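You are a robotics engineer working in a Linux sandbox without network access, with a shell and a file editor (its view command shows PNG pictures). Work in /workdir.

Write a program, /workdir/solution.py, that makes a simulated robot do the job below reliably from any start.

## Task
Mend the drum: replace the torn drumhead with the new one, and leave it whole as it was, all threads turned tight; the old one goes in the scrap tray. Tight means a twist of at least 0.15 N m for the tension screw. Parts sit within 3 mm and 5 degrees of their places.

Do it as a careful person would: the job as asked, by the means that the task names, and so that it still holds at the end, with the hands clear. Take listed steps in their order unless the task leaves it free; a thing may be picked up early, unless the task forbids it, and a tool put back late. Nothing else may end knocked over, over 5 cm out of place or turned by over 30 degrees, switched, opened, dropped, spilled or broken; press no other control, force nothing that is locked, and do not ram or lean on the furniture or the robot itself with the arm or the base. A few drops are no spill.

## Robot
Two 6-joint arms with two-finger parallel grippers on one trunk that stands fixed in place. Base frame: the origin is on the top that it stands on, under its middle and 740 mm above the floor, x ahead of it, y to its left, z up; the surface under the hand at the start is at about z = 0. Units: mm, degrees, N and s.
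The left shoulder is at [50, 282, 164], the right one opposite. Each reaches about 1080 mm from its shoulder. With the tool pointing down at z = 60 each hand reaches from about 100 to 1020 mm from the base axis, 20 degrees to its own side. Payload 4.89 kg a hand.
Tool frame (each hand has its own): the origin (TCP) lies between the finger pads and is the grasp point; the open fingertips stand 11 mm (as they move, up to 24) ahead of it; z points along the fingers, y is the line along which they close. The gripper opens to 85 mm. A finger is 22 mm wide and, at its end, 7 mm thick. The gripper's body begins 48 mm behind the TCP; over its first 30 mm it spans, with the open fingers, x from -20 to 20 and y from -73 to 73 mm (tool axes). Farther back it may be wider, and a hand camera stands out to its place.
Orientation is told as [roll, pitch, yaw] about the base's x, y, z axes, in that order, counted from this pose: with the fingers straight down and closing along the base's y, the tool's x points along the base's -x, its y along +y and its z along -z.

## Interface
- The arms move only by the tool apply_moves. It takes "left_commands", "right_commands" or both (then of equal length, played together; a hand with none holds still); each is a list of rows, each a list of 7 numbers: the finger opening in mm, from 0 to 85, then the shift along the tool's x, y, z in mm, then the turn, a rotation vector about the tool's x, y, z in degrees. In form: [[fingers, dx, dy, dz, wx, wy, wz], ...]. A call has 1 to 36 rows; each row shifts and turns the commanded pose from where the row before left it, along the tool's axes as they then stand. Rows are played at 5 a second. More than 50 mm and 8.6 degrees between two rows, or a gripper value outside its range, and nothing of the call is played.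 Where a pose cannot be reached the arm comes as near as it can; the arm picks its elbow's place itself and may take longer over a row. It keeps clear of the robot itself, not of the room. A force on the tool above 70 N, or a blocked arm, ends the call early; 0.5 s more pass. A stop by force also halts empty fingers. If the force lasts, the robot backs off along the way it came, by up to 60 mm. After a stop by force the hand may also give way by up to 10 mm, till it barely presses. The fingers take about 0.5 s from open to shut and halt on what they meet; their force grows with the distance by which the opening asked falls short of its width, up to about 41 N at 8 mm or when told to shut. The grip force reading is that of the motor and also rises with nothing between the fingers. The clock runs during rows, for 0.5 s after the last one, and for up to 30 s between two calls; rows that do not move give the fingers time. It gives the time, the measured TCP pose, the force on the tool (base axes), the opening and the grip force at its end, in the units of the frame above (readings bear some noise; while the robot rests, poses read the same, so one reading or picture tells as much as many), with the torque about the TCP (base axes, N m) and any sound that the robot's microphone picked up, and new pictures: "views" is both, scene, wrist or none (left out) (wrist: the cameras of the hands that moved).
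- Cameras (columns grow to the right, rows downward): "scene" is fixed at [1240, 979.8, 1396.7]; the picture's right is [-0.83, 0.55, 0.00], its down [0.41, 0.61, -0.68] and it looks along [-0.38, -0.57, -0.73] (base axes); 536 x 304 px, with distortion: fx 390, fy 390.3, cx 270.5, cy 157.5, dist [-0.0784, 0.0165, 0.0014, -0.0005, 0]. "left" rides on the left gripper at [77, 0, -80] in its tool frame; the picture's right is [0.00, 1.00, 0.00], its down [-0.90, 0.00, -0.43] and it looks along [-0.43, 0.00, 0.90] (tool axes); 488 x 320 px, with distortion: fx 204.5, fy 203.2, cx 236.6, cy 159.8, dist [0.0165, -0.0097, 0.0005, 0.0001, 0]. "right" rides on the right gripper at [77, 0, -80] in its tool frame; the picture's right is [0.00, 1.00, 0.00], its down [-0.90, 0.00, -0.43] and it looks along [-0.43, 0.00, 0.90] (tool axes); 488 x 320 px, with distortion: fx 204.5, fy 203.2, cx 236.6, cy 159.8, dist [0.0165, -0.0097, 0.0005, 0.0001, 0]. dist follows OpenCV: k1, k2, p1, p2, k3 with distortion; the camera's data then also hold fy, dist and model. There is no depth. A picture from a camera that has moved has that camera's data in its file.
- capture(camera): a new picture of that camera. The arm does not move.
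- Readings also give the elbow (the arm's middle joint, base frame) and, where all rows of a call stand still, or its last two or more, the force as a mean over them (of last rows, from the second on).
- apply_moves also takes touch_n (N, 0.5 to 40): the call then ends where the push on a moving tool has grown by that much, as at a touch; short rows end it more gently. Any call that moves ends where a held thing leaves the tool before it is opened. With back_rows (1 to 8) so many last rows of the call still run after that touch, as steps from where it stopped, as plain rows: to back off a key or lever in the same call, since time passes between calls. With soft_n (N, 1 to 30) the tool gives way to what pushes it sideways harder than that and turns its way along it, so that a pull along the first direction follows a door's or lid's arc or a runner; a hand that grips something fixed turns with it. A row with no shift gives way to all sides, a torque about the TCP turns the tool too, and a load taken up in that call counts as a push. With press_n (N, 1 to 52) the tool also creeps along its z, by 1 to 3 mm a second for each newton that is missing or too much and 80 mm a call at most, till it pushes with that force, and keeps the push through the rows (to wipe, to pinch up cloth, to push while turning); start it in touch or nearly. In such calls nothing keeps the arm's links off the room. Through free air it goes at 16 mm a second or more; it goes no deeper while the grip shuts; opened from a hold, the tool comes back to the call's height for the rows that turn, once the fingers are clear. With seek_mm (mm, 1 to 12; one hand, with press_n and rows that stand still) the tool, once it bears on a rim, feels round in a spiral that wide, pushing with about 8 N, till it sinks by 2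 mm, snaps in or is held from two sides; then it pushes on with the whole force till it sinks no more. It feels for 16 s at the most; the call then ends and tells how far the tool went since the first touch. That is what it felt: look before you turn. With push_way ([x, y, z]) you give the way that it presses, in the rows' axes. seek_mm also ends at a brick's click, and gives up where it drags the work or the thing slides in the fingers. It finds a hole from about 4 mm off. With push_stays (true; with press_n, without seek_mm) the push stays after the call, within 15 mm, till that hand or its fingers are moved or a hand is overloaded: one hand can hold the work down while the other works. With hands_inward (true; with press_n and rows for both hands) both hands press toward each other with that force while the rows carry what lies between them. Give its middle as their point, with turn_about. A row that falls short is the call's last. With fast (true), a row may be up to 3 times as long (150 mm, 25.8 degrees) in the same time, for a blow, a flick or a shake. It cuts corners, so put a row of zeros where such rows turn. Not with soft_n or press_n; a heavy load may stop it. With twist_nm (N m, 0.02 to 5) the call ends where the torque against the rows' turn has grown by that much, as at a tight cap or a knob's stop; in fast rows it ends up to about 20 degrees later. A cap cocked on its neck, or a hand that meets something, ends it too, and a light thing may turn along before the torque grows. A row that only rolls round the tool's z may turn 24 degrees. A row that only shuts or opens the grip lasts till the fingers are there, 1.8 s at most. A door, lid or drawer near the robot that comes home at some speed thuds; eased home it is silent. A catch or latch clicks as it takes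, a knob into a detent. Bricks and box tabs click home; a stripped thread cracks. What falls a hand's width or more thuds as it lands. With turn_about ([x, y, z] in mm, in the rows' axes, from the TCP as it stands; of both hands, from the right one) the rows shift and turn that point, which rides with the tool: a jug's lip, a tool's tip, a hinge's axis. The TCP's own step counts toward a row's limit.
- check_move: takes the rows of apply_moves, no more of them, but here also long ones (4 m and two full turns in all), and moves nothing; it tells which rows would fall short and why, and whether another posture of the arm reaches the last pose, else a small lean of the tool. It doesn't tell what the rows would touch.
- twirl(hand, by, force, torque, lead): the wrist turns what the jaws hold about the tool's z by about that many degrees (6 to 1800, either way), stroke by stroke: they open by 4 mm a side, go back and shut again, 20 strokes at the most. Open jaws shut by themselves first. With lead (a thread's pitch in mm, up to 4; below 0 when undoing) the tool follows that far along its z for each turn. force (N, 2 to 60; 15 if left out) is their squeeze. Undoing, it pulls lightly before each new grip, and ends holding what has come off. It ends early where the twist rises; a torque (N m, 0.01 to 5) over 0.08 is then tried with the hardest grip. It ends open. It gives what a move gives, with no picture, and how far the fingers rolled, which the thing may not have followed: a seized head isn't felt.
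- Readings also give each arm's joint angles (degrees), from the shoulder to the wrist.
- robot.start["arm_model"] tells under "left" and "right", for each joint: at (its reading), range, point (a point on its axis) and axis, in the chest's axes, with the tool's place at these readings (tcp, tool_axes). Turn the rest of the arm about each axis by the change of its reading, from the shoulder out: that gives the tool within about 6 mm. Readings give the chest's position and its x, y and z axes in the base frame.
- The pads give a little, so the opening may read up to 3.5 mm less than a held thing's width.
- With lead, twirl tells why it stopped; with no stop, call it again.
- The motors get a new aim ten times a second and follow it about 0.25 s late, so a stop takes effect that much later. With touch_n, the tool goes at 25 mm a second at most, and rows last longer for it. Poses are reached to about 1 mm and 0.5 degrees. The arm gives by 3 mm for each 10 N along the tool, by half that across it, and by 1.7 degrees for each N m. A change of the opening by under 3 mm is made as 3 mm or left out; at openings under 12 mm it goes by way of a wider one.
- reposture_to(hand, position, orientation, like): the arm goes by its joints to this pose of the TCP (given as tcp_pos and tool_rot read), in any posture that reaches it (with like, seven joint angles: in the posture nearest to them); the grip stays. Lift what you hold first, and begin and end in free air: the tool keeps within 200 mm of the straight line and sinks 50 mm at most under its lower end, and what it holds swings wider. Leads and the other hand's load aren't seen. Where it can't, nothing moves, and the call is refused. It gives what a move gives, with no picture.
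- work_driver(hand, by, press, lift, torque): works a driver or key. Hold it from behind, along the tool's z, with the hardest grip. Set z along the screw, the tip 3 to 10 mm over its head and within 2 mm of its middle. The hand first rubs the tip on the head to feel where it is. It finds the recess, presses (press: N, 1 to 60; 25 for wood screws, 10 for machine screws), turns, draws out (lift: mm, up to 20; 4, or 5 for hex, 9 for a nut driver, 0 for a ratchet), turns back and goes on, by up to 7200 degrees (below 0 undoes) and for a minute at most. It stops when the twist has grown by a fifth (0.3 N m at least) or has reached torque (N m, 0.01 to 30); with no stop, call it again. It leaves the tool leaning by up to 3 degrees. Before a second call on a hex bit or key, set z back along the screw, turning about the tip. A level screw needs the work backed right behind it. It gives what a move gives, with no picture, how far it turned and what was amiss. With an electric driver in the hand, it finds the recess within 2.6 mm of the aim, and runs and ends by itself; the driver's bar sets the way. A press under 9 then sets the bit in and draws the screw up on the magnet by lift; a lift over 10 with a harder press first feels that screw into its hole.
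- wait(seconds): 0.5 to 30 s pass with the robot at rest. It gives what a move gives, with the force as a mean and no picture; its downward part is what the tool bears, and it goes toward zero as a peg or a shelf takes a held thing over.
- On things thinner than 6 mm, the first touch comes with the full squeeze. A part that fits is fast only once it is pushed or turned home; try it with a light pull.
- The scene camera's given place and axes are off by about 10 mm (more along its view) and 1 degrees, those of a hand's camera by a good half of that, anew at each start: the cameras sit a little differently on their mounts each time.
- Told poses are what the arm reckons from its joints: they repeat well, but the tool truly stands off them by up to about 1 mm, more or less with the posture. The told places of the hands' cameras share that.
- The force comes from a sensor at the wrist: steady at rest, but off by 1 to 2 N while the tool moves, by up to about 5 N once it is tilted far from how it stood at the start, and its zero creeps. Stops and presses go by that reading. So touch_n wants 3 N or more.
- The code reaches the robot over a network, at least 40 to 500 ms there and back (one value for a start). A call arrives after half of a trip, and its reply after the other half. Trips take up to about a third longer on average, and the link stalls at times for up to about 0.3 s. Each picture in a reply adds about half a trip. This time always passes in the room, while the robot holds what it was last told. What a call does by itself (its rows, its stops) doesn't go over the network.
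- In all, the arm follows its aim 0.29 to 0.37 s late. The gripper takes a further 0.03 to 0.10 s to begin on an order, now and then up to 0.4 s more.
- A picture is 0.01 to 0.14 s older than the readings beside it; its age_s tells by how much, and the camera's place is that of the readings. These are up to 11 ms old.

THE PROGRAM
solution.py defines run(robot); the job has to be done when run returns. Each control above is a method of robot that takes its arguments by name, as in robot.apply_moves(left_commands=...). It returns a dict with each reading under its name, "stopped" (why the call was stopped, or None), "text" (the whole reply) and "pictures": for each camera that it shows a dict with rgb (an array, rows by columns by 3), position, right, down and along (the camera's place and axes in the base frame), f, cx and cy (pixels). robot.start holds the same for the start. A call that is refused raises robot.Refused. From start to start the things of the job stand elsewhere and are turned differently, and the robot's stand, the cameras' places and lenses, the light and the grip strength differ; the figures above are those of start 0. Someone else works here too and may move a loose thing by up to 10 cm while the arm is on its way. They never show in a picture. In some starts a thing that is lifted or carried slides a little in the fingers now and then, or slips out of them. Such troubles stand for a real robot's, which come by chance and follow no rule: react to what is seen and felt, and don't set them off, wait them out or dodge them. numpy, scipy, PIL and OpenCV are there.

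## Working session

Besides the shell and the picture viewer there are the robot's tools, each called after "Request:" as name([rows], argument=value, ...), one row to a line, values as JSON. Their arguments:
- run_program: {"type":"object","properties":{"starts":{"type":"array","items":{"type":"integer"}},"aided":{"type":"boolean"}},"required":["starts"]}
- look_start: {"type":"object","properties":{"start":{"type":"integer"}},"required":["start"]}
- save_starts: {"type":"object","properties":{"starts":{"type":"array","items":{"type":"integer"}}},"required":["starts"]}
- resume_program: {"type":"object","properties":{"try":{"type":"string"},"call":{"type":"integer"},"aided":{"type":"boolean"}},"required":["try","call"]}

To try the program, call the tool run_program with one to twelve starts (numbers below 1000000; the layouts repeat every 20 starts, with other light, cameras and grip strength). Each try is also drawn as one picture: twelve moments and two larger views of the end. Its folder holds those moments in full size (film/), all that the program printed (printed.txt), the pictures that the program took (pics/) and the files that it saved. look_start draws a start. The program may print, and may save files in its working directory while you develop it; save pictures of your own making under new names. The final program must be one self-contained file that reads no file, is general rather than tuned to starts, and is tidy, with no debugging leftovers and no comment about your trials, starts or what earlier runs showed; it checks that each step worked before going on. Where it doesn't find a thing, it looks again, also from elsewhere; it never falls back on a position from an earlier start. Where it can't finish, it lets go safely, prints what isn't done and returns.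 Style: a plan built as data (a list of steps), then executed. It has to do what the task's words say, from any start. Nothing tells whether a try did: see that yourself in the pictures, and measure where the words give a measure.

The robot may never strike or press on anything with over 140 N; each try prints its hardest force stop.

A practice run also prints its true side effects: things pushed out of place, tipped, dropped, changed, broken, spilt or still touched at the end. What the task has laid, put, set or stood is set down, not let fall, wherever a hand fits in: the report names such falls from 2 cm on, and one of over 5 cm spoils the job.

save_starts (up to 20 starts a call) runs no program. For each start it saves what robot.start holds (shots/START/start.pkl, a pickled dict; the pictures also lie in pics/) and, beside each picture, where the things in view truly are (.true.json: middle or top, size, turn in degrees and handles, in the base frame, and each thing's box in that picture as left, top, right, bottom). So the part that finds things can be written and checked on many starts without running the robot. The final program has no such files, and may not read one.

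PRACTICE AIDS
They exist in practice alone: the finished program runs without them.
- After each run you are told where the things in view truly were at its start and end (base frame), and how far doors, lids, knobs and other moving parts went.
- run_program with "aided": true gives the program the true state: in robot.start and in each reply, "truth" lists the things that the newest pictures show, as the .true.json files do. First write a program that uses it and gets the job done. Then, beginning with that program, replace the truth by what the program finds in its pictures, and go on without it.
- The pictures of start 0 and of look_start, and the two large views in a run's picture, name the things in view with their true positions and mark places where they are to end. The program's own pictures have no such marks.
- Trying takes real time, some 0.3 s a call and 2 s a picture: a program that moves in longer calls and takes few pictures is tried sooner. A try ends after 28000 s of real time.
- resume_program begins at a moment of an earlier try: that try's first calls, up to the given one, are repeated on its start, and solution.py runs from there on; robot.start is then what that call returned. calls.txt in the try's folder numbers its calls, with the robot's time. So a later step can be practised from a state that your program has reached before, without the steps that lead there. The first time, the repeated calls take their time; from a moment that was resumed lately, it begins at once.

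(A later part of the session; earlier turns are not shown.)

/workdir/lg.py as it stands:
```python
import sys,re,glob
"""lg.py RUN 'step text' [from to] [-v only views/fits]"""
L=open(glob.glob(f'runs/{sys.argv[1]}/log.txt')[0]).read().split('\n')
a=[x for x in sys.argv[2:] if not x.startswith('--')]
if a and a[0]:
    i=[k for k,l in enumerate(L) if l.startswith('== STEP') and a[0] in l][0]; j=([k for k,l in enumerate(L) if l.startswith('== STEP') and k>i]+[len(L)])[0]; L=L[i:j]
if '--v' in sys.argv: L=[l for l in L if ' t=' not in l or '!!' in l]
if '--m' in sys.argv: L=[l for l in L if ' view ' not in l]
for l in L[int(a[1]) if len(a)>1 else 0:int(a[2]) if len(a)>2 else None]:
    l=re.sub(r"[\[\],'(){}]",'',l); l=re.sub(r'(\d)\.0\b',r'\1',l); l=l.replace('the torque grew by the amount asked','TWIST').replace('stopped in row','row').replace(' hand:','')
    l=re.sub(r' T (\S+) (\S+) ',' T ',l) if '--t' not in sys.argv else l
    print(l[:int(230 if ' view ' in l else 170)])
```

Request:
run_program(starts=[30,31,32,33,34,35,36,37,38,39,47,48], aided=true)

```text
start 30: the program ran to its end; ended at 1471 s after 654 calls; force stops 0; side effects: none; picture: runs/024_start30/film.png
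truly, at the start (base frame, mm): small drum middle [581.0, -45.0, 50.0], turned 101.0 degrees; new drumhead middle [402.0, -285.0, 40.0], turned 90.0 degrees; drum hoop middle [581.0, -45.0, 102.0], turned 101.0 degrees; tension screw middle [501.0, 9.0, 94.0], turned 101.0 degrees; tension screw middle [527.0, -124.0, 94.0], turned 101.0 degrees; tension screw middle [661.0, -98.0, 94.0], turned 101.0 degrees; tension screw middle [634.0, 35.0, 94.0], turned 101.0 degrees; torn drumhead middle [581.0, -45.0, 92.0], turned 101.0 degrees; scrap tray top [463.0, 348.0, 5.0], turned 99.0 degrees; drumhead stand middle [402.0, -285.0, 24.0], turned 90.0 degrees; screw stand middle [570.0, 166.0, 23.0], turned 85.0 degrees; scrap tray middle [463.0, 348.0, 14.0], turned 99.0 degrees
truly, at the end (base frame, mm): small drum middle [578.0, -48.0, 50.0], turned 99.0 degrees; new drumhead middle [578.0, -47.0, 92.0], turned 85.0 degrees; drum hoop middle [579.0, -49.0, 102.0], turned 99.0 degrees; tension screw middle [501.0, 9.0, 94.0], turned 174.0 degrees; tension screw middle [522.0, -125.0, 94.0], turned -179.0 degrees; tension screw middle [656.0, -104.0, 94.0], turned -178.0 degrees; tension screw middle [635.0, 30.0, 94.0], turned 159.0 degrees; torn drumhead middle [466.0, 346.0, 14.0], turned 103.0 degrees; scrap tray top [463.0, 348.0, 5.0], turned 99.0 degrees; drumhead stand middle [403.0, -285.0, 24.0], turned 90.0 degrees; scrap tray middle [463.0, 348.0, 14.0], turned 99.0 degrees; drum leaflet middle [210.0, -23.0, 133.0], turned 92.0 degrees
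The drum is mended.
time 1470.9 calls 654 cpu 45

start 31: the program ran to its end; ended at 542 s after 231 calls; force stops 0; side effects: none; picture: runs/024_start31/film.png
truly, at the start (base frame, mm): small drum middle [540.0, -55.0, 50.0], turned 109.0 degrees; new drumhead middle [433.0, -312.0, 40.0], turned 79.0 degrees; drum hoop middle [540.0, -55.0, 102.0], turned 109.0 degrees; tension screw middle [454.0, -13.0, 94.0], turned 109.0 degrees; tension screw middle [498.0, -142.0, 94.0], turned 109.0 degrees; tension screw middle [626.0, -98.0, 94.0], turned 109.0 degrees; tension screw middle [582.0, 31.0, 94.0], turned 109.0 degrees; torn drumhead middle [540.0, -55.0, 92.0], turned 109.0 degrees; scrap tray top [451.0, 276.0, 5.0], turned 103.0 degrees; scrap tray middle [451.0, 276.0, 14.0], turned 103.0 degrees; screw stand middle [488.0, 107.0, 23.0], turned 93.0 degrees; drumhead stand middle [433.0, -312.0, 24.0], turned 79.0 degrees
truly, at the end (base frame, mm): small drum middle [539.0, -55.0, 50.0], turned 109.0 degrees; new drumhead middle [433.0, -312.0, 40.0], turned 79.0 degrees; drum hoop middle [539.0, -55.0, 102.0], turned 109.0 degrees; tension screw middle [464.0, 106.0, 41.0], turned -23.0 degrees; tension screw middle [560.0, 111.0, 41.0], turned -74.0 degrees; tension screw middle [417.0, 104.0, 43.0], turned -26.0 degrees; tension screw middle [512.0, 109.0, 41.0], turned -41.0 degrees; torn drumhead middle [539.0, -55.0, 92.0], turned 109.0 degrees; scrap tray top [451.0, 276.0, 5.0], turned 103.0 degrees; screw stand middle [488.0, 108.0, 23.0], turned 93.0 degrees; scrap tray middle [451.0, 276.0, 14.0], turned 103.0 degrees; drum leaflet middle [199.0, -60.0, 133.0], turned 89.0 degrees
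lay the hoop aside: there is no free place for the hoop
lay the hoop aside: there is no free place for the hoop
lay the hoop aside: there is no free place for the hoop
Not done: lay the hoop aside; put the torn head in the scrap tray; seat the new head; put the hoop back; put in screw 1; put in screw 3; put in screw 2; put in screw 4; tighten screw 1; tighten screw 3; tighten screw 2; tighten screw 4; slide the drum back; clear the hands
time 541.7 calls 231 cpu 50

start 32: the program ran to its end; ended at 1539 s after 645 calls; force stops 0; side effects: none; picture: runs/024_start32/film.png
truly, at the start (base frame, mm): small drum middle [470.0, -97.0, 50.0], turned 98.0 degrees; new drumhead middle [445.0, -325.0, 40.0], turned 100.0 degrees; drum hoop middle [470.0, -97.0, 102.0], turned 98.0 degrees; tension screw middle [394.0, -40.0, 94.0], turned 98.0 degrees; tension screw middle [413.0, -174.0, 94.0], turned 98.0 degrees; tension screw middle [547.0, -155.0, 94.0], turned 98.0 degrees; tension screw middle [528.0, -21.0, 94.0], turned 98.0 degrees; torn drumhead middle [470.0, -97.0, 92.0], turned 98.0 degrees; scrap tray top [451.0, 300.0, 5.0], turned 115.0 degrees; drumhead stand middle [445.0, -325.0, 24.0], turned 100.0 degrees; scrap tray middle [451.0, 300.0, 14.0], turned 115.0 degrees; screw stand middle [454.0, 94.0, 23.0], turned 92.0 degrees
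truly, at the end (base frame, mm): small drum middle [474.0, -93.0, 50.0], turned 96.0 degrees; new drumhead middle [474.0, -93.0, 92.0], turned 118.0 degrees; drum hoop middle [474.0, -93.0, 102.0], turned 96.0 degrees; tension screw middle [399.0, -33.0, 94.0], turned 168.0 degrees; tension screw middle [414.0, -168.0, 94.0], turned 170.0 degrees; tension screw middle [549.0, -153.0, 94.0], turned 167.0 degrees; tension screw middle [534.0, -18.0, 94.0], turned 163.0 degrees; torn drumhead middle [450.0, 302.0, 14.0], turned 98.0 degrees; scrap tray top [451.0, 300.0, 5.0], turned 115.0 degrees; drum leaflet middle [197.0, -98.0, 133.0], turned 89.0 degrees; drumhead stand middle [445.0, -325.0, 24.0], turned 100.0 degrees; scrap tray middle [451.0, 300.0, 14.0], turned 115.0 degrees
The drum is mended.
time 1538.7 calls 645 cpu 48

start 33: the program ran to its end; ended at 1384 s after 634 calls; force stops 0; side effects: none; picture: runs/024_start33/film.png
truly, at the start (base frame, mm): small drum middle [592.0, -119.0, 50.0], turned 97.0 degrees; new drumhead middle [416.0, -329.0, 40.0], turned 94.0 degrees; drum hoop middle [592.0, -119.0, 102.0], turned 97.0 degrees; tension screw middle [516.0, -59.0, 94.0], turned 97.0 degrees; tension screw middle [532.0, -194.0, 94.0], turned 97.0 degrees; tension screw middle [667.0, -178.0, 94.0], turned 97.0 degrees; tension screw middle [651.0, -44.0, 94.0], turned 97.0 degrees; torn drumhead middle [592.0, -119.0, 92.0], turned 97.0 degrees; scrap tray top [454.0, 298.0, 5.0], turned 97.0 degrees; screw stand middle [524.0, 74.0, 23.0], turned 101.0 degrees; scrap tray middle [454.0, 298.0, 14.0], turned 97.0 degrees; drumhead stand middle [416.0, -329.0, 24.0], turned 94.0 degrees
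truly, at the end (base frame, mm): small drum middle [588.0, -114.0, 50.0], turned 95.0 degrees; new drumhead middle [589.0, -114.0, 92.0], turned 31.0 degrees; drum hoop middle [589.0, -113.0, 102.0], turned 94.0 degrees; tension screw middle [515.0, -52.0, 94.0], turned 172.0 degrees; tension screw middle [526.0, -187.0, 94.0], turned -178.0 degrees; tension screw middle [662.0, -176.0, 94.0], turned -179.0 degrees; tension screw middle [651.0, -41.0, 94.0], turned 178.0 degrees; torn drumhead middle [458.0, 302.0, 14.0], turned 98.0 degrees; scrap tray top [454.0, 298.0, 5.0], turned 97.0 degrees; drumhead stand middle [416.0, -329.0, 24.0], turned 94.0 degrees; drum leaflet middle [200.0, -75.0, 133.0], turned 90.0 degrees; scrap tray middle [454.0, 298.0, 14.0], turned 97.0 degrees
The drum is mended.
time 1383.6 calls 634 cpu 48

start 34: the program ran to its end; ended at 1424 s after 702 calls; force stops 1, the hardest at 70 N; side effects: none; picture: runs/024_start34/film.png
truly, at the start (base frame, mm): small drum middle [537.0, -86.0, 50.0], turned 54.0 degrees; new drumhead middle [410.0, -338.0, 40.0], turned 88.0 degrees; drum hoop middle [537.0, -86.0, 102.0], turned 54.0 degrees; tension screw middle [522.0, 9.0, 94.0], turned 54.0 degrees; tension screw middle [442.0, -101.0, 94.0], turned 54.0 degrees; tension screw middle [552.0, -180.0, 94.0], turned 54.0 degrees; tension screw middle [632.0, -70.0, 94.0], turned 54.0 degrees; torn drumhead middle [537.0, -86.0, 92.0], turned 54.0 degrees; scrap tray top [461.0, 266.0, 5.0], turned 92.0 degrees; scrap tray middle [461.0, 266.0, 14.0], turned 92.0 degrees; screw stand middle [453.0, 98.0, 23.0], turned 101.0 degrees; drumhead stand middle [410.0, -338.0, 24.0], turned 88.0 degrees
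truly, at the end (base frame, mm): small drum middle [545.0, -83.0, 50.0], turned 52.0 degrees; new drumhead middle [546.0, -83.0, 92.0], turned 99.0 degrees; drum hoop middle [546.0, -85.0, 102.0], turned 54.0 degrees; tension screw middle [480.0, 103.0, 41.0], turned -74.0 degrees; tension screw middle [432.0, -55.0, 9.0], turned 93.0 degrees; tension screw middle [527.0, 112.0, 41.0], turned -66.0 degrees; tension screw middle [640.0, -71.0, 94.0], turned -35.0 degrees; torn drumhead middle [460.0, 270.0, 14.0], turned 52.0 degrees; scrap tray top [461.0, 266.0, 5.0], turned 92.0 degrees; drum leaflet middle [197.0, -88.0, 133.0], turned 92.0 degrees; screw stand middle [456.0, 98.0, 23.0], turned 101.0 degrees; drumhead stand middle [410.0, -338.0, 24.0], turned 88.0 degrees; scrap tray middle [461.0, 266.0, 14.0], turned 92.0 degrees
put in screw 3: the screw does not find its thread
put in screw 3: the screw does not find its thread
put in screw 3: the screw is not between the fingers
Not done: put in screw 3; put in screw 2; put in screw 4; tighten screw 1; tighten screw 3; tighten screw 2; tighten screw 4; slide the drum back; clear the hands
time 1423.6 calls 702 cpu 44

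start 35: the program ran to its end; ended at 1382 s after 645 calls; force stops 0; side effects: none; picture: runs/024_start35/film.png
truly, at the start (base frame, mm): small drum middle [498.0, -110.0, 50.0], turned 81.0 degrees; new drumhead middle [442.0, -311.0, 40.0], turned 92.0 degrees; drum hoop middle [498.0, -110.0, 102.0], turned 81.0 degrees; tension screw middle [441.0, -32.0, 94.0], turned 81.0 degrees; tension screw middle [420.0, -167.0, 94.0], turned 81.0 degrees; tension screw middle [554.0, -187.0, 94.0], turned 81.0 degrees; tension screw middle [575.0, -53.0, 94.0], turned 81.0 degrees; torn drumhead middle [498.0, -110.0, 92.0], turned 81.0 degrees; scrap tray top [457.0, 295.0, 5.0], turned 84.0 degrees; drumhead stand middle [442.0, -311.0, 24.0], turned 92.0 degrees; screw stand middle [518.0, 62.0, 23.0], turned 90.0 degrees; scrap tray middle [457.0, 295.0, 14.0], turned 84.0 degrees; drum leaflet middle [200.0, -75.0, 133.0], turned 90.0 degrees
truly, at the end (base frame, mm): small drum middle [499.0, -108.0, 50.0], turned 79.0 degrees; new drumhead middle [499.0, -108.0, 92.0], turned 90.0 degrees; drum hoop middle [499.0, -109.0, 102.0], turned 78.0 degrees; tension screw middle [446.0, -28.0, 94.0], turned 163.0 degrees; tension screw middle [419.0, -161.0, 94.0], turned 164.0 degrees; tension screw middle [552.0, -188.0, 94.0], turned 168.0 degrees; tension screw middle [579.0, -55.0, 94.0], turned 143.0 degrees; torn drumhead middle [456.0, 297.0, 14.0], turned 80.0 degrees; scrap tray top [457.0, 295.0, 5.0], turned 84.0 degrees; drumhead stand middle [442.0, -311.0, 24.0], turned 92.0 degrees; drum leaflet middle [200.0, -75.0, 133.0], turned 90.0 degrees; scrap tray middle [457.0, 295.0, 14.0], turned 84.0 degrees
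The drum is mended.
time 1381.8 calls 645 cpu 53

start 36: the program ran to its end; ended at 1430 s after 632 calls; force stops 0; side effects: none; picture: runs/024_start36/film.png
truly, at the start (base frame, mm): small drum middle [514.0, -63.0, 50.0], turned 99.0 degrees; new drumhead middle [446.0, -343.0, 40.0], turned 113.0 degrees; drum hoop middle [514.0, -63.0, 102.0], turned 99.0 degrees; tension screw middle [436.0, -6.0, 94.0], turned 99.0 degrees; tension screw middle [457.0, -140.0, 94.0], turned 99.0 degrees; tension screw middle [591.0, -119.0, 94.0], turned 99.0 degrees; tension screw middle [570.0, 15.0, 94.0], turned 99.0 degrees; torn drumhead middle [514.0, -63.0, 92.0], turned 99.0 degrees; scrap tray top [458.0, 254.0, 5.0], turned 100.0 degrees; scrap tray middle [458.0, 254.0, 14.0], turned 100.0 degrees; drumhead stand middle [446.0, -343.0, 24.0], turned 113.0 degrees; screw stand middle [513.0, 89.0, 23.0], turned 89.0 degrees
truly, at the end (base frame, mm): small drum middle [510.0, -62.0, 50.0], turned 94.0 degrees; new drumhead middle [510.0, -62.0, 92.0], turned 130.0 degrees; drum hoop middle [510.0, -62.0, 102.0], turned 94.0 degrees; tension screw middle [438.0, 1.0, 94.0], turned 169.0 degrees; tension screw middle [447.0, -134.0, 94.0], turned 168.0 degrees; tension screw middle [583.0, -125.0, 94.0], turned 169.0 degrees; tension screw middle [574.0, 10.0, 94.0], turned 156.0 degrees; torn drumhead middle [457.0, 254.0, 14.0], turned 99.0 degrees; scrap tray top [458.0, 254.0, 5.0], turned 100.0 degrees; drumhead stand middle [446.0, -343.0, 24.0], turned 113.0 degrees; drum leaflet middle [199.0, -82.0, 133.0], turned 90.0 degrees; scrap tray middle [458.0, 254.0, 14.0], turned 100.0 degrees
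The drum is mended.
time 1429.6 calls 632 cpu 48

start 37: the program ran to its end; ended at 1378 s after 652 calls; force stops 0; side effects: none; picture: runs/024_start37/film.png
truly, at the start (base frame, mm): small drum middle [506.0, -72.0, 50.0], turned 70.0 degrees; new drumhead middle [435.0, -340.0, 40.0], turned 104.0 degrees; drum hoop middle [506.0, -72.0, 102.0], turned 70.0 degrees; tension screw middle [465.0, 15.0, 94.0], turned 70.0 degrees; tension screw middle [419.0, -113.0, 94.0], turned 70.0 degrees; tension screw middle [547.0, -159.0, 94.0], turned 70.0 degrees; tension screw middle [593.0, -31.0, 94.0], turned 70.0 degrees; torn drumhead middle [506.0, -72.0, 92.0], turned 70.0 degrees; scrap tray top [459.0, 305.0, 5.0], turned 98.0 degrees; screw stand middle [505.0, 123.0, 23.0], turned 77.0 degrees; scrap tray middle [459.0, 305.0, 14.0], turned 98.0 degrees; drumhead stand middle [435.0, -340.0, 24.0], turned 104.0 degrees; drum leaflet middle [207.0, -88.0, 133.0], turned 90.0 degrees
truly, at the end (base frame, mm): small drum middle [510.0, -70.0, 50.0], turned 69.0 degrees; new drumhead middle [511.0, -70.0, 92.0], turned 104.0 degrees; drum hoop middle [510.0, -70.0, 102.0], turned 70.0 degrees; tension screw middle [471.0, 18.0, 94.0], turned 137.0 degrees; tension screw middle [423.0, -109.0, 94.0], turned 149.0 degrees; tension screw middle [549.0, -158.0, 94.0], turned 118.0 degrees; tension screw middle [598.0, -31.0, 94.0], turned 115.0 degrees; torn drumhead middle [461.0, 308.0, 14.0], turned 70.0 degrees; scrap tray top [459.0, 305.0, 5.0], turned 98.0 degrees; drum leaflet middle [207.0, -88.0, 133.0], turned 90.0 degrees; drumhead stand middle [435.0, -340.0, 24.0], turned 104.0 degrees; scrap tray middle [459.0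, 305.0, 14.0], turned 98.0 degrees
The drum is mended.
time 1378.2 calls 652 cpu 46

start 38: the program ran to its end; ended at 1345 s after 630 calls; force stops 0; side effects: none; picture: runs/024_start38/film.png
truly, at the start (base frame, mm): small drum middle [619.0, -222.0, 50.0], turned 114.0 degrees; new drumhead middle [407.0, -337.0, 40.0], turned 88.0 degrees; drum hoop middle [619.0, -222.0, 102.0], turned 114.0 degrees; tension screw middle [529.0, -187.0, 94.0], turned 114.0 degrees; tension screw middle [584.0, -312.0, 94.0], turned 114.0 degrees; tension screw middle [708.0, -257.0, 94.0], turned 114.0 degrees; tension screw middle [654.0, -133.0, 94.0], turned 114.0 degrees; torn drumhead middle [619.0, -222.0, 92.0], turned 114.0 degrees; scrap tray top [474.0, 257.0, 5.0], turned 89.0 degrees; screw stand middle [513.0, 57.0, 23.0], turned 109.0 degrees; drumhead stand middle [407.0, -337.0, 24.0], turned 88.0 degrees; scrap tray middle [474.0, 257.0, 14.0], turned 89.0 degrees; drum leaflet middle [197.0, -43.0, 133.0], turned 89.0 degrees
truly, at the end (base frame, mm): small drum middle [617.0, -218.0, 50.0], turned 113.0 degrees; new drumhead middle [618.0, -219.0, 92.0], turned 85.0 degrees; drum hoop middle [618.0, -220.0, 102.0], turned 113.0 degrees; tension screw middle [528.0, -183.0, 94.0], turned -158.0 degrees; tension screw middle [581.0, -308.0, 94.0], turned -174.0 degrees; tension screw middle [706.0, -254.0, 94.0], turned 156.0 degrees; tension screw middle [653.0, -129.0, 94.0], turned -158.0 degrees; torn drumhead middle [474.0, 258.0, 14.0], turned 115.0 degrees; scrap tray top [474.0, 257.0, 5.0], turned 89.0 degrees; drumhead stand middle [407.0, -337.0, 24.0], turned 88.0 degrees; drum leaflet middle [204.0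, -45.0, 133.0], turned 91.0 degrees; scrap tray middle [474.0, 257.0, 14.0], turned 89.0 degrees
The drum is mended.
time 1344.6 calls 630 cpu 51

start 39: the program ran to its end; ended at 1480 s after 713 calls; force stops 0; side effects: none; picture: runs/024_start39/film.png
truly, at the start (base frame, mm): small drum middle [608.0, -102.0, 50.0], turned 99.0 degrees; new drumhead middle [422.0, -317.0, 40.0], turned 77.0 degrees; drum hoop middle [608.0, -102.0, 102.0], turned 99.0 degrees; tension screw middle [531.0, -45.0, 94.0], turned 99.0 degrees; tension screw middle [551.0, -180.0, 94.0], turned 99.0 degrees; tension screw middle [686.0, -159.0, 94.0], turned 99.0 degrees; tension screw middle [665.0, -25.0, 94.0], turned 99.0 degrees; torn drumhead middle [608.0, -102.0, 92.0], turned 99.0 degrees; scrap tray top [454.0, 258.0, 5.0], turned 95.0 degrees; drumhead stand middle [422.0, -317.0, 24.0], turned 77.0 degrees; scrap tray middle [454.0, 258.0, 14.0], turned 95.0 degrees; screw stand middle [528.0, 69.0, 23.0], turned 89.0 degrees; drum leaflet middle [199.0, -65.0, 133.0], turned 90.0 degrees
truly, at the end (base frame, mm): small drum middle [586.0, -94.0, 50.0], turned 101.0 degrees; new drumhead middle [585.0, -96.0, 92.0], turned 99.0 degrees; drum hoop middle [585.0, -97.0, 102.0], turned 103.0 degrees; tension screw middle [456.0, 72.0, 41.0], turned -48.0 degrees; tension screw middle [599.0, 68.0, 41.0], turned -82.0 degrees; tension screw middle [665.0, -148.0, 94.0], turned -1.0 degrees; tension screw middle [503.0, 71.0, 41.0], turned -47.0 degrees; torn drumhead middle [451.0, 259.0, 14.0], turned 101.0 degrees; scrap tray top [454.0, 258.0, 5.0], turned 95.0 degrees; screw stand middle [527.0, 70.0, 23.0], turned 88.0 degrees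; drum leaflet middle [199.0, -65.0, 133.0], turned 90.0 degrees; drumhead stand middle [422.0, -317.0, 24.0], turned 77.0 degrees; scrap tray middle [454.0, 258.0, 14.0], turned 95.0 degrees
put in screw 3: the screw has left the fingers
put in screw 3: the screw does not find its thread
put in screw 3: the screw does not find its thread
Not done: put in screw 3; put in screw 2; put in screw 4; tighten screw 1; tighten screw 3; tighten screw 2; tighten screw 4; slide the drum back; clear the hands
time 1480.3 calls 713 cpu 49

start 47: the program ran to its end; ended at 1413 s after 705 calls; force stops 0; side effects: none; picture: runs/024_start47/film.png
truly, at the start (base frame, mm): small drum middle [619.0, -139.0, 50.0], turned 86.0 degrees; new drumhead middle [427.0, -371.0, 40.0], turned 100.0 degrees; drum hoop middle [619.0, -139.0, 102.0], turned 86.0 degrees; tension screw middle [556.0, -67.0, 94.0], turned 86.0 degrees; tension screw middle [547.0, -202.0, 94.0], turned 86.0 degrees; tension screw middle [683.0, -211.0, 94.0], turned 86.0 degrees; tension screw middle [691.0, -75.0, 94.0], turned 86.0 degrees; torn drumhead middle [619.0, -139.0, 92.0], turned 86.0 degrees; scrap tray top [457.0, 230.0, 5.0], turned 96.0 degrees; drumhead stand middle [427.0, -371.0, 24.0], turned 100.0 degrees; scrap tray middle [457.0, 230.0, 14.0], turned 96.0 degrees; screw stand middle [465.0, 14.0, 23.0], turned 107.0 degrees; drum leaflet middle [198.0, -111.0, 133.0], turned 89.0 degrees
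truly, at the end (base frame, mm): small drum middle [612.0, -111.0, 50.0], turned 86.0 degrees; new drumhead middle [613.0, -111.0, 92.0], turned 119.0 degrees; drum hoop middle [614.0, -113.0, 102.0], turned 88.0 degrees; tension screw middle [488.0, 22.0, 41.0], turned -32.0 degrees; tension screw middle [442.0, 8.0, 41.0], turned -28.0 degrees; tension screw middle [533.0, 37.0, 41.0], turned -30.0 degrees; tension screw middle [685.0, -48.0, 94.0], turned -5.0 degrees; torn drumhead middle [456.0, 231.0, 14.0], turned 86.0 degrees; scrap tray top [457.0, 230.0, 5.0], turned 96.0 degrees; screw stand middle [464.0, 15.0, 23.0], turned 107.0 degrees; drumhead stand middle [427.0, -371.0, 24.0], turned 100.0 degrees; drum leaflet middle [196.0, -112.0, 133.0], turned 89.0 degrees
seat the new head: the hands have no room to carry the drumhead
put in screw 3: the screw has left the fingers
put in screw 3: the screw does not find its thread
put in screw 3: the screw does not find its thread
Not done: put in screw 3; put in screw 2; put in screw 4; tighten screw 1; tighten screw 3; tighten screw 2; tighten screw 4; slide the drum back; clear the hands
time 1412.7 calls 705 cpu 47

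start 48: the program ran to its end; ended at 659 s after 272 calls; force stops 0; side effects: none; picture: runs/024_start48/film.png
truly, at the start (base frame, mm): small drum middle [585.0, -147.0, 50.0], turned 133.0 degrees; new drumhead middle [409.0, -390.0, 40.0], turned 88.0 degrees; drum hoop middle [585.0, -147.0, 102.0], turned 133.0 degrees; tension screw middle [489.0, -144.0, 94.0], turned 133.0 degrees; tension screw middle [581.0, -243.0, 94.0], turned 133.0 degrees; tension screw middle [681.0, -151.0, 94.0], turned 133.0 degrees; tension screw middle [588.0, -51.0, 94.0], turned 133.0 degrees; torn drumhead middle [585.0, -147.0, 92.0], turned 133.0 degrees; scrap tray top [457.0, 214.0, 5.0], turned 107.0 degrees; scrap tray middle [457.0, 214.0, 14.0], turned 107.0 degrees; screw stand middle [560.0, 13.0, 23.0], turned 91.0 degrees; drum leaflet middle [205.0, -152.0, 133.0], turned 90.0 degrees; drumhead stand middle [409.0, -390.0, 24.0], turned 88.0 degrees
truly, at the end (base frame, mm): small drum middle [584.0, -146.0, 50.0], turned 133.0 degrees; new drumhead middle [409.0, -390.0, 40.0], turned 88.0 degrees; drum hoop middle [215.0, 195.0, 10.0], turned 133.0 degrees; tension screw middle [537.0, 12.0, 41.0], turned 10.0 degrees; tension screw middle [631.0, 14.0, 43.0], turned 8.0 degrees; tension screw middle [489.0, 11.0, 41.0], turned -8.0 degrees; tension screw middle [585.0, 13.0, 41.0], turned -66.0 degrees; torn drumhead middle [458.0, 211.0, 14.0], turned 162.0 degrees; scrap tray top [457.0, 214.0, 5.0], turned 107.0 degrees; drumhead stand middle [409.0, -390.0, 24.0], turned 88.0 degrees; drum leaflet middle [205.0, -152.0, 133.0], turned 90.0 degrees; screw stand middle [561.0, 13.0, 23.0], turned 91.0 degrees; scrap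 tray middle [457.0, 214.0, 14.0], turned 107.0 degrees
seat the new head: the hands have no room to carry the drumhead
seat the new head: the hands have no room to carry the drumhead
seat the new head: the hands have no room to carry the drumhead
Not done: seat the new head; put the hoop back; put in screw 1; put in screw 3; put in screw 2; put in screw 4; tighten screw 1; tighten screw 3; tighten screw 2; tighten screw 4; slide the drum back; clear the hands
time 659.3 calls 272 cpu 44
```

```bash
cd /workdir; python dev/scan.py 024 4 | cut -c1-230
```

```text
024_start30 | The drum is mended. | time 1470.9 calls 654 cpu 45 | starts [1, 6, 1, 1] tq [0.4, 0.27, 0.4, 0.27] minfit 0.67 put the torn head in the scrap tray pin 0.71 0.96 0.97 0.97 0.97
024_start31 | Not done: lay the hoop aside; put the to | time 541.7 calls 231 cpu 50 | starts [] tq [] minfit 0.72 take out screw 4 pin 
      [lay the hoop aside] !! !! TROUBLE Trouble('there is no free place for the hoop')
      [lay the hoop aside] !! !! TROUBLE Trouble('there is no free place for the hoop')
      [lay the hoop aside] !! !! TROUBLE Trouble('there is no free place for the hoop')
024_start32 | The drum is mended. | time 1538.7 calls 645 cpu 48 | starts [1, 1, 1, 1] tq [0.36, 0.39, 0.47, 0.44] minfit 0.66 put the hoop back pin 0.57 0.94 0.96 0.96 0.96
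024_start33 | The drum is mended. | time 1383.6 calls 634 cpu 48 | starts [1, 1, 2, 1] tq [0.28, 0.28, 0.28, 0.28] minfit 0.65 put the torn head in the scrap tray pin 0.53 0.92 0.98 0.98 0.98
024_start34 | Not done: put in screw 3; put in screw 2 | time 1423.6 calls 702 cpu 44 | starts [2, 36] tq [] minfit 0.58 lay the hoop aside pin 0.89 0.97 0.87 0.02 0.03
      [put in screw 3] #423 !! stopped in row 4 (left hand): the force on the tool passed its limit at 70 N (the readings are from after the stop)
      [put in screw 3] !! !! TROUBLE Trouble('the screw does not find its thread')
      [put in screw 3] !! !! TROUBLE Trouble('the screw does not find its thread')
      [put in screw 3] #695 !! heard: thud
024_start35 | The drum is mended. | time 1381.8 calls 645 cpu 53 | starts [2, 1, 1, 1] tq [0.29, 0.28, 0.28, 0.28] minfit 0.61 lay the hoop aside pin 0.54 0.95 0.91 0.88 0.95
024_start36 | The drum is mended. | time 1429.6 calls 632 cpu 48 | starts [2, 1, 1, 1] tq [0.26, 0.27, 0.27, 0.26] minfit 0.65 put the torn head in the scrap tray pin 0.64 0.97 0.98 0.96 0.96
024_start37 | The drum is mended. | time 1378.2 calls 652 cpu 46 | starts [1, 1, 1, 1] tq [0.29, 0.28, 0.27, 0.36] minfit 0.64 put the torn head in the scrap tray pin 0.78 0.65 0.81 0.74 0.66
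024_start38 | The drum is mended. | time 1344.6 calls 630 cpu 51 | starts [1, 1, 1, 1] tq [0.28, 0.27, 0.27, 0.28] minfit 0.66 put the torn head in the scrap tray pin 0.87 0.96 0.97 0.98 0.98
      [put in screw 3] moved [556.0, -109.0, -20.0]->[559.0, -102.0, -24.0] fit 0.81
024_start39 | Not done: put in screw 3; put in screw 2 | time 1480.3 calls 713 cpu 49 | starts [1, 34] tq [] minfit 0.62 put in screw 3 pin 0.56 0.95 -0.0 -0.01 0.01
      [put in screw 3] #409 !! stopped in row 5 (left hand): the held thing left the tool
      [put in screw 3] !! !! TROUBLE Trouble('the screw has left the fingers')
      [put in screw 3] !! !! TROUBLE Trouble('the screw does not find its thread')
      [put in screw 3] !! !! TROUBLE Trouble('the screw does not find its thread')
024_start47 | Not done: put in screw 3; put in screw 2 | time 1412.7 calls 705 cpu 47 | starts [1, 34] tq [] minfit 0.59 put the torn head in the scrap tray pin 0.51 0.96 0.02 0.04 0.05
      [seat the new head] !! !! TROUBLE Trouble('the hands have no room to carry the drumhead')
      [seat the new head] #285 !! the left forearm leant on something, up to 7 N
      [put in screw 3] #401 !! stopped in row 5 (left hand): the held thing left the tool
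      [put in screw 3] !! !! TROUBLE Trouble('the screw has left the fingers')
024_start48 | Not done: seat the new head; put the hoo | time 659.3 calls 272 cpu 44 | starts [] tq [] minfit 0.64 take out screw 4 pin 
      [seat the new head] !! !! TROUBLE Trouble('the hands have no room to carry the drumhead')
      [seat the new head] !! !! TROUBLE Trouble('the hands have no room to carry the drumhead')
      [seat the new head] !! !! TROUBLE Trouble('the hands have no room to carry the drumhead')
```

```bash
cd /workdir; python lg.py 024_start39 'put in screw 1' --v | cut -c1-130; python lg.py 024_start39 'put in screw 3' 0 42 | cut -c1-150
```

```text
== STEP put in screw 1 call 343 
#345 view v0345l drum 586 -94 50 102 0 new 585 -95 92 97 0 hoop 585 -95 102 102 0 crew 455 73 41 -45 2 crew 599 68 41 -83 1 crew 5
   fit 150 0.72 1 526 70.6 -1.6 was 527.3 70.8 -1.6
#351 view v0351l drum 586 -94 50 102 0 new 585 -95 92 97 0 hoop 585 -95 102 102 0 crew 455 73 41 -45 2 crew 599 68 41 -83 1 crew 5
   pin 25 0.95 583.6 -111.1 off 0.4 -1.8
#353 view v0353l drum 586 -94 50 102 0 new 585 -95 92 97 0 hoop 585 -95 102 102 0 crew 455 73 41 -45 2 crew 599 68 41 -83 1 crew 5
   fit 150 0.74 1 583.8 -94.4 -33.4 was 583.7 -94.4 -33.3
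== STEP put in screw 3 call 402 
#403 t=952.9 l 525.4 35.7 228.5 0.1 -0.2 -91.6 F 0.6 0.3 -1.2 T 0.02 o 37.8 0 
#404 view v0404l drum 586 -94 50 101 0 new 585 -95 92 96 0 hoop 585 -95 102 101 0 crew 455 73 41 -45 2 crew 599 68 41 -83 1 crew 665 -148 94 -1 0 crew
   fit 150 0.72 1 525.1 70.6 -1.6 was 526 70.6 -1.6
#405 t=955 l 454.8 72.4 229.1 0.2 -0.3 -91.5 F 0.8 0.6 -1.1 T 0 o 37.8 0.1 
#406 t=961.8 l 454.9 72.5 83.3 -0.2 0.3 -91.6 F 0.1 -0.6 -0.3 T 0.02 o 37.8 0 touch_n: 5
#407 t=962.9 l 454.8 72.7 84.3 0 -0.2 -91.6 F 0.5 0 -0.8 T 0.02 o 37.8 0.1 
#408 t=964.4 l 454.8 72.7 84.4 0 -0.2 -91.6 F 0.1 0.25 -0.76 T 0.02 o 24.6 38.2 
#409 t=966.1 l 454.8 73 129.1 0.1 -0.2 -91.6 F 0.3 0.6 -0.9 T 0.01 o 0 30.1  !! row 5 left the held thing left the tool
#410 t=968.6 l 583.1 -109.9 229.3 -0.1 0 -91.6 F 0.5 0.5 -0.4 T 0.03 o 0 29.6 
#411 view v0411l drum 586 -94 50 101 0 new 585 -95 92 96 0 hoop 585 -95 102 101 0 crew 456 72 41 -48 1 crew 599 68 41 -82 2 crew 665 -148 94 -1 0 crew
   pin 25 -0 585.9 -112.2 off 2.9 -2.3
#412 t=970.5 l 583.3 -125.1 306.7 0.1 -0.2 -91.5 F 0.6 -0.1 -0.8 T 0.01 o 0 29.8 
#413 view v0413l drum 586 -94 50 101 0 new 585 -95 92 96 0 hoop 585 -95 102 101 0 crew 456 72 41 -48 1 crew 599 68 41 -82 2 crew 665 -148 94 -1 0 crew
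   fit 150 0.72 1 583.4 -94.6 -33.6 was 583.8 -94.4 -33.4
!! TROUBLE Troublethe screw has left the fingers
#414 t=972.8 l 583.3 -125.1 306.4 0 -0.2 -91.6 F 0.58 -0.06 -0.83 T 0.01 o 25 0 
#415 t=973.9 l 583.3 -125.1 306.4 0 -0.2 -91.6 F 0.6 -0.08 -0.87 T 0.01 o 25 0 
#416 t=975 r 340.4 -287.8 399.7 0.1 -0.1 -0.2 F 0.3 0.18 -0.11 T 0.01 o 22.2 0.1 
#417 t=976.4 l 583.2 -109.3 230 0.1 0.1 -91.6 F 0.6 0.7 -0.4 T 0.03 o 25 0 
#418 view v0418l drum 586 -94 50 101 0 new 585 -95 92 96 0 hoop 585 -95 102 101 0 crew 456 72 41 -48 1 crew 599 68 41 -82 2 crew 665 -148 94 -1 0 crew
   pin 25 -0.01 584.5 -106.1 off 1.1 3
#419 t=978.5 l 582.8 -126.1 305.9 0.2 0.2 -91.6 F 1.1 0 -1 T 0.01 o 25 0.1 
#420 view v0420l drum 586 -94 50 101 0 new 585 -95 92 96 0 hoop 585 -95 102 101 0 crew 456 72 41 -48 1 crew 599 68 41 -82 2 crew 665 -148 94 -1 0 crew
   fit 150 0.71 1 583.5 -94.5 -33.6 was 583.4 -94.6 -33.6
#421 t=985.6 l 503.1 -41.1 230.5 0.2 -0.1 125.9 F 1.2 0.1 -0.4 T 0.01 o 25 0.1 
#422 t=988.2 l 503.3 -41 187.8 -0.1 -0.2 126.2 F 0.4 1.1 -0.5 T 0.03 o 25 0 touch_n: 5
#423 t=989.3 l 503.7 -42.2 186.8 -0.1 -0.2 126.2 F 0.9 0.8 0.3 T 0.03 o 25 0.2 
#424 t=990.4 l 504 -40.7 187.1 0 0.3 125.7 F 0 -0.1 -0.2 T 0.02 o 25 0.1 
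#425 t=991.5 l 503 -41.3 186.9 -0.1 -0.1 126.2 F 0.1 -0.1 -1.2 T 0.04 o 25 0 
#426 t=993 l 503 -41.3 186.9 -0.1 -0.2 126.2 F 0.17 -0.09 -1.16 T 0.02 o 25 0.1 
#427 t=994.1 l 503.5 -42.2 186.8 0 0.3 125.7 F 0.3 0.5 -0.6 T 0.02 o 25 0 
#428 t=995.2 l 504.1 -40.8 186.8 -0.1 -0.1 126.2 F 0.4 0 -0.6 T 0.02 o 25 0 
#429 t=996.3 l 503.6 -41 187.7 0.3 -0.2 125.7 F 1.3 -0.1 0.1 T 0.02 o 25 0.1 
#430 t=1001 l 503.7 -41.2 159.5 0.2 -0.2 125.8 F 0.7 0.1 -0.7 T 0.04 o 25 0.1 touch_n: 3.5
#431 t=1002 l 503.6 -41.2 158.3 0.2 -0.2 125.8 F 0.3 0.3 -0.7 T 0.03 o 25 0 
#432 t=1003.1 l 504.6 -41.4 159 -0.2 0.4 126.3 F 0.5 -0.2 -0.5 T 0.03 o 25 0.1 
#433 t=1004.2 l 504.5 -41.6 158.8 0.2 -0.1 125.9 F 0.3 0 -0.2 T 0.04 o 25 0.1 
#434 t=1007.9 l 504.3 -41.3 139.7 0.1 0 125.9 F 0.6 0.7 -0.8 T 0.03 o 25 0 touch_n: 3.5
#435 t=1010.4 l 504.5 -41 135.7 -0.4 0 65.6 F 0.7 2 3.9 T 0.05 o 25 0 press_n: 4
#436 t=1012.1 l 503.8 -41.3 136.8 0 0.1 65.9 F 0.64 0.31 -1.09 T 0.01 o 25 0.1 
#437 t=1013.8 l 503.8 -41.3 137.8 0 0.1 65.9 F 0.39 0.37 -1.32 T 0.01 o 25 0.1 
```

```bash
cd /workdir; python lg.py 024_start34 'put the hoop back' --v| cut -c1-150; python lg.py 024_start34 'put in screw 1' --m 6 26| cut -c1-150; python lg.py 024_start34 'put in screw 3' 0 44 | cut -c1-150
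```

```text
== STEP put the hoop back call 287 
#290 view v0290l drum 538 -85 50 53 0 new 538 -85 92 98 0 hoop 231 256 10 53 0 crew 478 102 41 -75 1 crew 431 93 41 -63 1 crew 524 111 43 -65 0 crew 3
   fit 150 0.66 0.97 538.1 -84.8 8.2 was 537.9 -86.7 8
#292 view v0292l drum 538 -85 50 53 0 new 538 -85 92 98 0 hoop 231 256 10 53 0 crew 478 102 41 -75 1 crew 431 93 41 -63 1 crew 524 111 43 -65 0 crew 3
   fit 150 0.78 1 231.4 255.4 7.7 was 230.6 255.2 7.7
#299 view v0299l drum 538 -85 50 53 0 new 538 -85 92 98 0 hoop 539 -86 202 53 2 crew 478 102 41 -75 1 crew 431 93 41 -63 1 crew 524 111 43 -65 0 crew 
   pin 32 0.89 634.4 -72.9 off 1.3 -0.2
#306 view v0306l drum 538 -85 50 53 0 new 538 -85 92 98 0 hoop 539 -85 102 53 0 crew 478 102 41 -75 1 crew 431 93 41 -63 1 crew 524 111 43 -65 0 crew 
   fit 150 0.69 1 539.3 -85.2 8.2 was 538.1 -84.8 8.2
#312 t=754.4 l 385.7 84.8 129.1 -0.2 0 -79 F -0.7 0.3 -0.1 T -0.02 o 25.3 39.8 
#313 t=757 l 541.9 -99.9 230 -0.2 0 -79 F -1.2 0.5 -0.5 T 0 o 25.3 39.9 
   pin 25 0.97 540.7 -102.1 off -1 -2.1
#315 t=758.8 l 545.1 -117.2 284.2 -0.2 0 -79 F -0.8 0.1 -0.5 T -0.04 o 25.3 39.6 
   fit 150 0.58 0.95 539.1 -85.3 8 was 539.3 -85.2 8.2
#317 t=765.5 l 634.2 -74.3 229.6 0 -0.1 129.2 F -0.3 0.3 1 T -0.03 o 24.8 39.8 
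#318 t=768 l 634.4 -74.5 186.9 0 -0.1 129.1 F -0.7 0 0.4 T -0.02 o 24.8 39 touch_n: 5
#319 t=769 l 634.4 -74.5 186.8 0 -0.1 129.6 F -0.4 -0.2 0.4 T -0.03 o 24.8 39.6 
#320 t=770.5 l 634.4 -74.5 186.8 0 -0.1 129.6 F -0.63 0.01 0.49 T -0.01 o 24.8 39.9 
#321 t=775.1 l 634.4 -74.1 158.3 0 -0.1 129.6 F -0.6 -0.3 -0.3 T 0 o 24.8 39.4 touch_n: 3.5
#322 t=776.1 l 634.3 -74.3 159 0 -0.1 129.6 F -0.8 -0.5 -0.1 T -0.01 o 24.8 39.4 
#323 t=778.9 l 634.4 -74.1 147.2 0 -0.1 129.6 F -1.2 0 0.3 T -0.04 o 24.4 39.8 touch_n: 3.5 row 11 left TOUCH
#324 t=781.3 l 632.9 -73.4 143.5 -0.7 0.1 69.8 F 3.5 0.2 -0.6 T -0.03 o 23.9 39.7 press_n: 4
#325 t=782.9 l 632 -74.1 146.6 -0.3 -0.1 69.7 F -0.18 -0.01 -0.18 T -0.02 o 23.9 39.3 
#326 t=785.4 l 634.9 -74.5 148.4 0.2 -0.1 129.3 F -0.6 0.2 0.2 T -0.02 o 23.9 40.3 
#327 t=786.4 l 636.2 -74.7 147.9 0.2 -0.2 129.8 F -1.1 0.8 0.5 T -0.03 o 23.9 39.9 
#328 t=787.4 l 636.1 -74.7 149 0.2 -0.1 129.8 F -1 0.2 0.2 T -0.03 o 23.9 39.6 
#329 t=789.4 l 635.7 -74.5 142.8 0.2 -0.1 129.8 F -1.2 1 0.8 T -0.02 o 23.9 39.8 touch_n: 3.5 row 7 left TOUCH
#330 t=791.8 l 634.8 -73.7 142.4 -0.1 -0.2 69.4 F 3.7 -0.9 3.6 T 0 o 23.9 39.9 press_n: 4
#331 t=793.4 l 634.5 -73.2 142.6 -0.1 -0.2 69.4 F 4.02 -0.03 -1.21 T -0.02 o 23.9 39.6 
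== STEP put in screw 3 call 369 
#370 t=877.2 l 460.8 61.7 228.9 0.4 -0.2 -79.1 F 0 0.2 0.4 T -0.03 o 38.4 0.1 
#371 view v0371l drum 542 -81 50 51 0 new 543 -82 92 97 0 hoop 543 -83 102 51 0 crew 479 103 41 -75 2 crew 432 93 41 -64 2 crew 526 111 41 -65 2 crew 
   fit 150 0.74 1 455.7 97.8 11 was 454.7 97.3 10.8
#372 t=878.9 l 432.7 93 229.8 0.1 0.1 -79.2 F -0.2 0.5 0.7 T -0.01 o 38.4 0.1 
#373 t=885.6 l 432.7 93.1 83.8 0 0.3 -78.7 F -0.5 -0.1 1.1 T -0.02 o 38.4 0.1 touch_n: 5
#374 t=887 l 432.8 93.1 83.8 0 0.3 -78.7 F -0.42 -0.48 1.11 T -0.01 o 23.9 39.5 
#375 t=888.8 l 432.4 93 128.7 0 0.3 -78.7 F -0.6 -0.2 -0.8 T -0.03 o 23.9 39.8 
#376 t=891.2 l 541.6 -100.6 229.2 0 0.3 -78.7 F -1 -0.4 0.3 T -0.04 o 23.9 39.5 
#377 view v0377l drum 542 -81 50 51 0 new 543 -82 92 97 0 hoop 543 -83 102 51 0 crew 480 103 41 -74 1 crew 542 -100 187 -64 1 crew 527 112 41 -66 2 cr
   pin 25 0.87 542.8 -102.4 off 1.2 -2.2
#378 t=893 l 545.5 -115.2 305.9 -0.3 0 -78.7 F -0.2 0 -0.1 T -0.04 o 23.9 39.7 
#379 view v0379l drum 542 -81 50 51 0 new 543 -82 92 97 0 hoop 543 -83 102 51 0 crew 480 103 41 -74 1 crew 545 -115 264 -64 2 crew 527 112 41 -66 2 cr
   fit 150 0.72 0.98 543.3 -82.7 6.4 was 539.1 -85.3 8
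#380 t=899.6 l 449.8 -95.1 230.2 -0.2 -0.1 118.7 F -0.1 -0.1 0.3 T -0.02 o 23.9 40 
#381 t=902.1 l 450.1 -95 187.5 -0.2 -0.1 118.8 F -0.6 0 0.4 T -0.01 o 23.9 39.5 touch_n: 5
#382 t=903.5 l 450 -94.9 187.4 -0.2 -0.1 118.8 F -0.67 -0.13 0.26 T -0.01 o 23.9 39.6 
#383 t=906.5 l 449.9 -94.7 174.3 -0.2 -0.1 118.8 F -0.6 0.4 0.2 T -0.01 o 23.9 40.3 touch_n: 3.5 row 12 left TOUCH
#384 t=907.5 l 450 -94.8 177.9 -0.2 -0.1 118.8 F -0.5 0 0.3 T -0.03 o 23.9 40.1 
#385 t=908.5 l 451.7 -95.3 178.6 0.3 0 119.3 F -0.9 0.1 -0.3 T -0.04 o 23.9 39.9 
#386 t=909.5 l 451.8 -95.2 178.3 0.2 0.5 118.8 F -0.3 0.3 -0.3 T -0.03 o 23.9 40 
#387 t=910.6 l 451.7 -95.3 178.2 -0.2 -0.1 118.8 F -0.8 0 -0.2 T -0.04 o 23.9 39.6 
#388 t=912.2 l 451.8 -95.5 174.8 -0.2 -0.1 118.8 F -0.4 0.3 1.4 T -0.04 o 23.9 38.8 touch_n: 3.5 row 5 left TOUCH
#389 t=913.2 l 451.8 -95.3 178.6 -0.2 -0.1 118.8 F -0.4 0 -0.3 T -0.03 o 23.9 39.4 
#390 t=914.2 l 451 -93.5 179 -0.2 -0.1 118.8 F -0.8 0.5 -0.1 T -0.04 o 23.9 39.4 
#391 t=916.2 l 450.7 -94.3 173.7 0 -0.1 118.8 F -2 0 0.5 T -0.04 o 23.9 40 touch_n: 3.5 row 7 left TOUCH
#392 t=917.2 l 450.9 -94 177.9 -0.2 -0.1 118.8 F -0.6 0.5 0 T -0.04 o 23.9 40.5 
#393 t=918.2 l 448.8 -93.4 177.8 -0.2 -0.1 118.8 F -0.4 0 0.4 T -0.04 o 23.9 39.4 
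#394 t=921.6 l 449 -93.4 159.6 -0.2 -0.1 118.8 F -0.7 0 0.6 T -0.03 o 23.9 39.6 touch_n: 3.5
#395 t=922.6 l 449.3 -93.9 159.4 0.4 -0.1 118.8 F -1.4 0.7 0.8 T -0.02 o 23.9 40.5 
#396 t=923.6 l 448.9 -95.1 158.7 -0.1 0.2 118.8 F -0.6 0.4 0.2 T -0.03 o 23.9 40 
#397 t=926 l 449.1 -95.1 150.8 0 0.2 118.8 F -1 0.5 1 T -0.01 o 23.9 39.9 touch_n: 3.5 row 9 left TOUCH
#398 t=928.5 l 447.4 -95.9 150.8 -0.1 -0.1 58.7 F 0.3 0.2 3.9 T -0.01 o 23.9 39.8 press_n: 4
#399 t=930.1 l 447 -95.8 152.2 0 0.1 58.9 F -0.62 0 -0.07 T -0.02 o 23.9 40.2 
#400 t=931.7 l 446.8 -95.9 153.3 0 0.1 58.9 F -0.76 -0.13 -0.01 T -0.02 o 23.9 39.5 
#401 t=933.3 l 446.9 -95.7 154.4 0 0.1 58.9 F -0.68 -0.34 -0.11 T -0.02 o 23.9 39.3 
#402 t=935.8 l 448.7 -94.9 156.2 0.1 0.1 119.4 F -0.2 -0.2 -0.5 T -0.05 o 23.9 39.8 
#403 t=936.8 l 450.2 -95.1 157.7 0.5 -0.1 119.3 F -4.1 -0.5 -1.1 T -0.02 o 23.9 39.7 
#404 t=937.8 l 450.1 -95.2 157.9 0.2 -0.2 119.2 F -6.6 -1.1 -0.7 T -0.03 o 23.9 40.4 
#405 t=938.8 l 451.1 -95 158.3 0.3 -0.2 119.2 F -7.5 -1.2 -0.5 T -0.02 o 23.9 39.9 
#406 t=940.2 l 451.4 -94.9 157.2 0.2 -0.5 119.2 F -4.9 -0.4 0.5 T -0.01 o 23.9 39.8 touch_n: 3.5 row 4 left TOUCH
#407 t=942.6 l 449 -94.5 154.9 -0.2 0.2 58.9 F -6.8 0.1 1.4 T 0 o 23.9 39.6 press_n: 4
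#408 t=944.2 l 449 -94.5 156.8 -0.3 0.2 58.8 F -4.58 -0.03 -0.29 T -0.02 o 23.9 39.2 
#409 t=945.8 l 449 -94.1 157.6 -0.2 0.3 58.8 F -5.85 0.02 -0.64 T -0.02 o 23.9 40.1 
```

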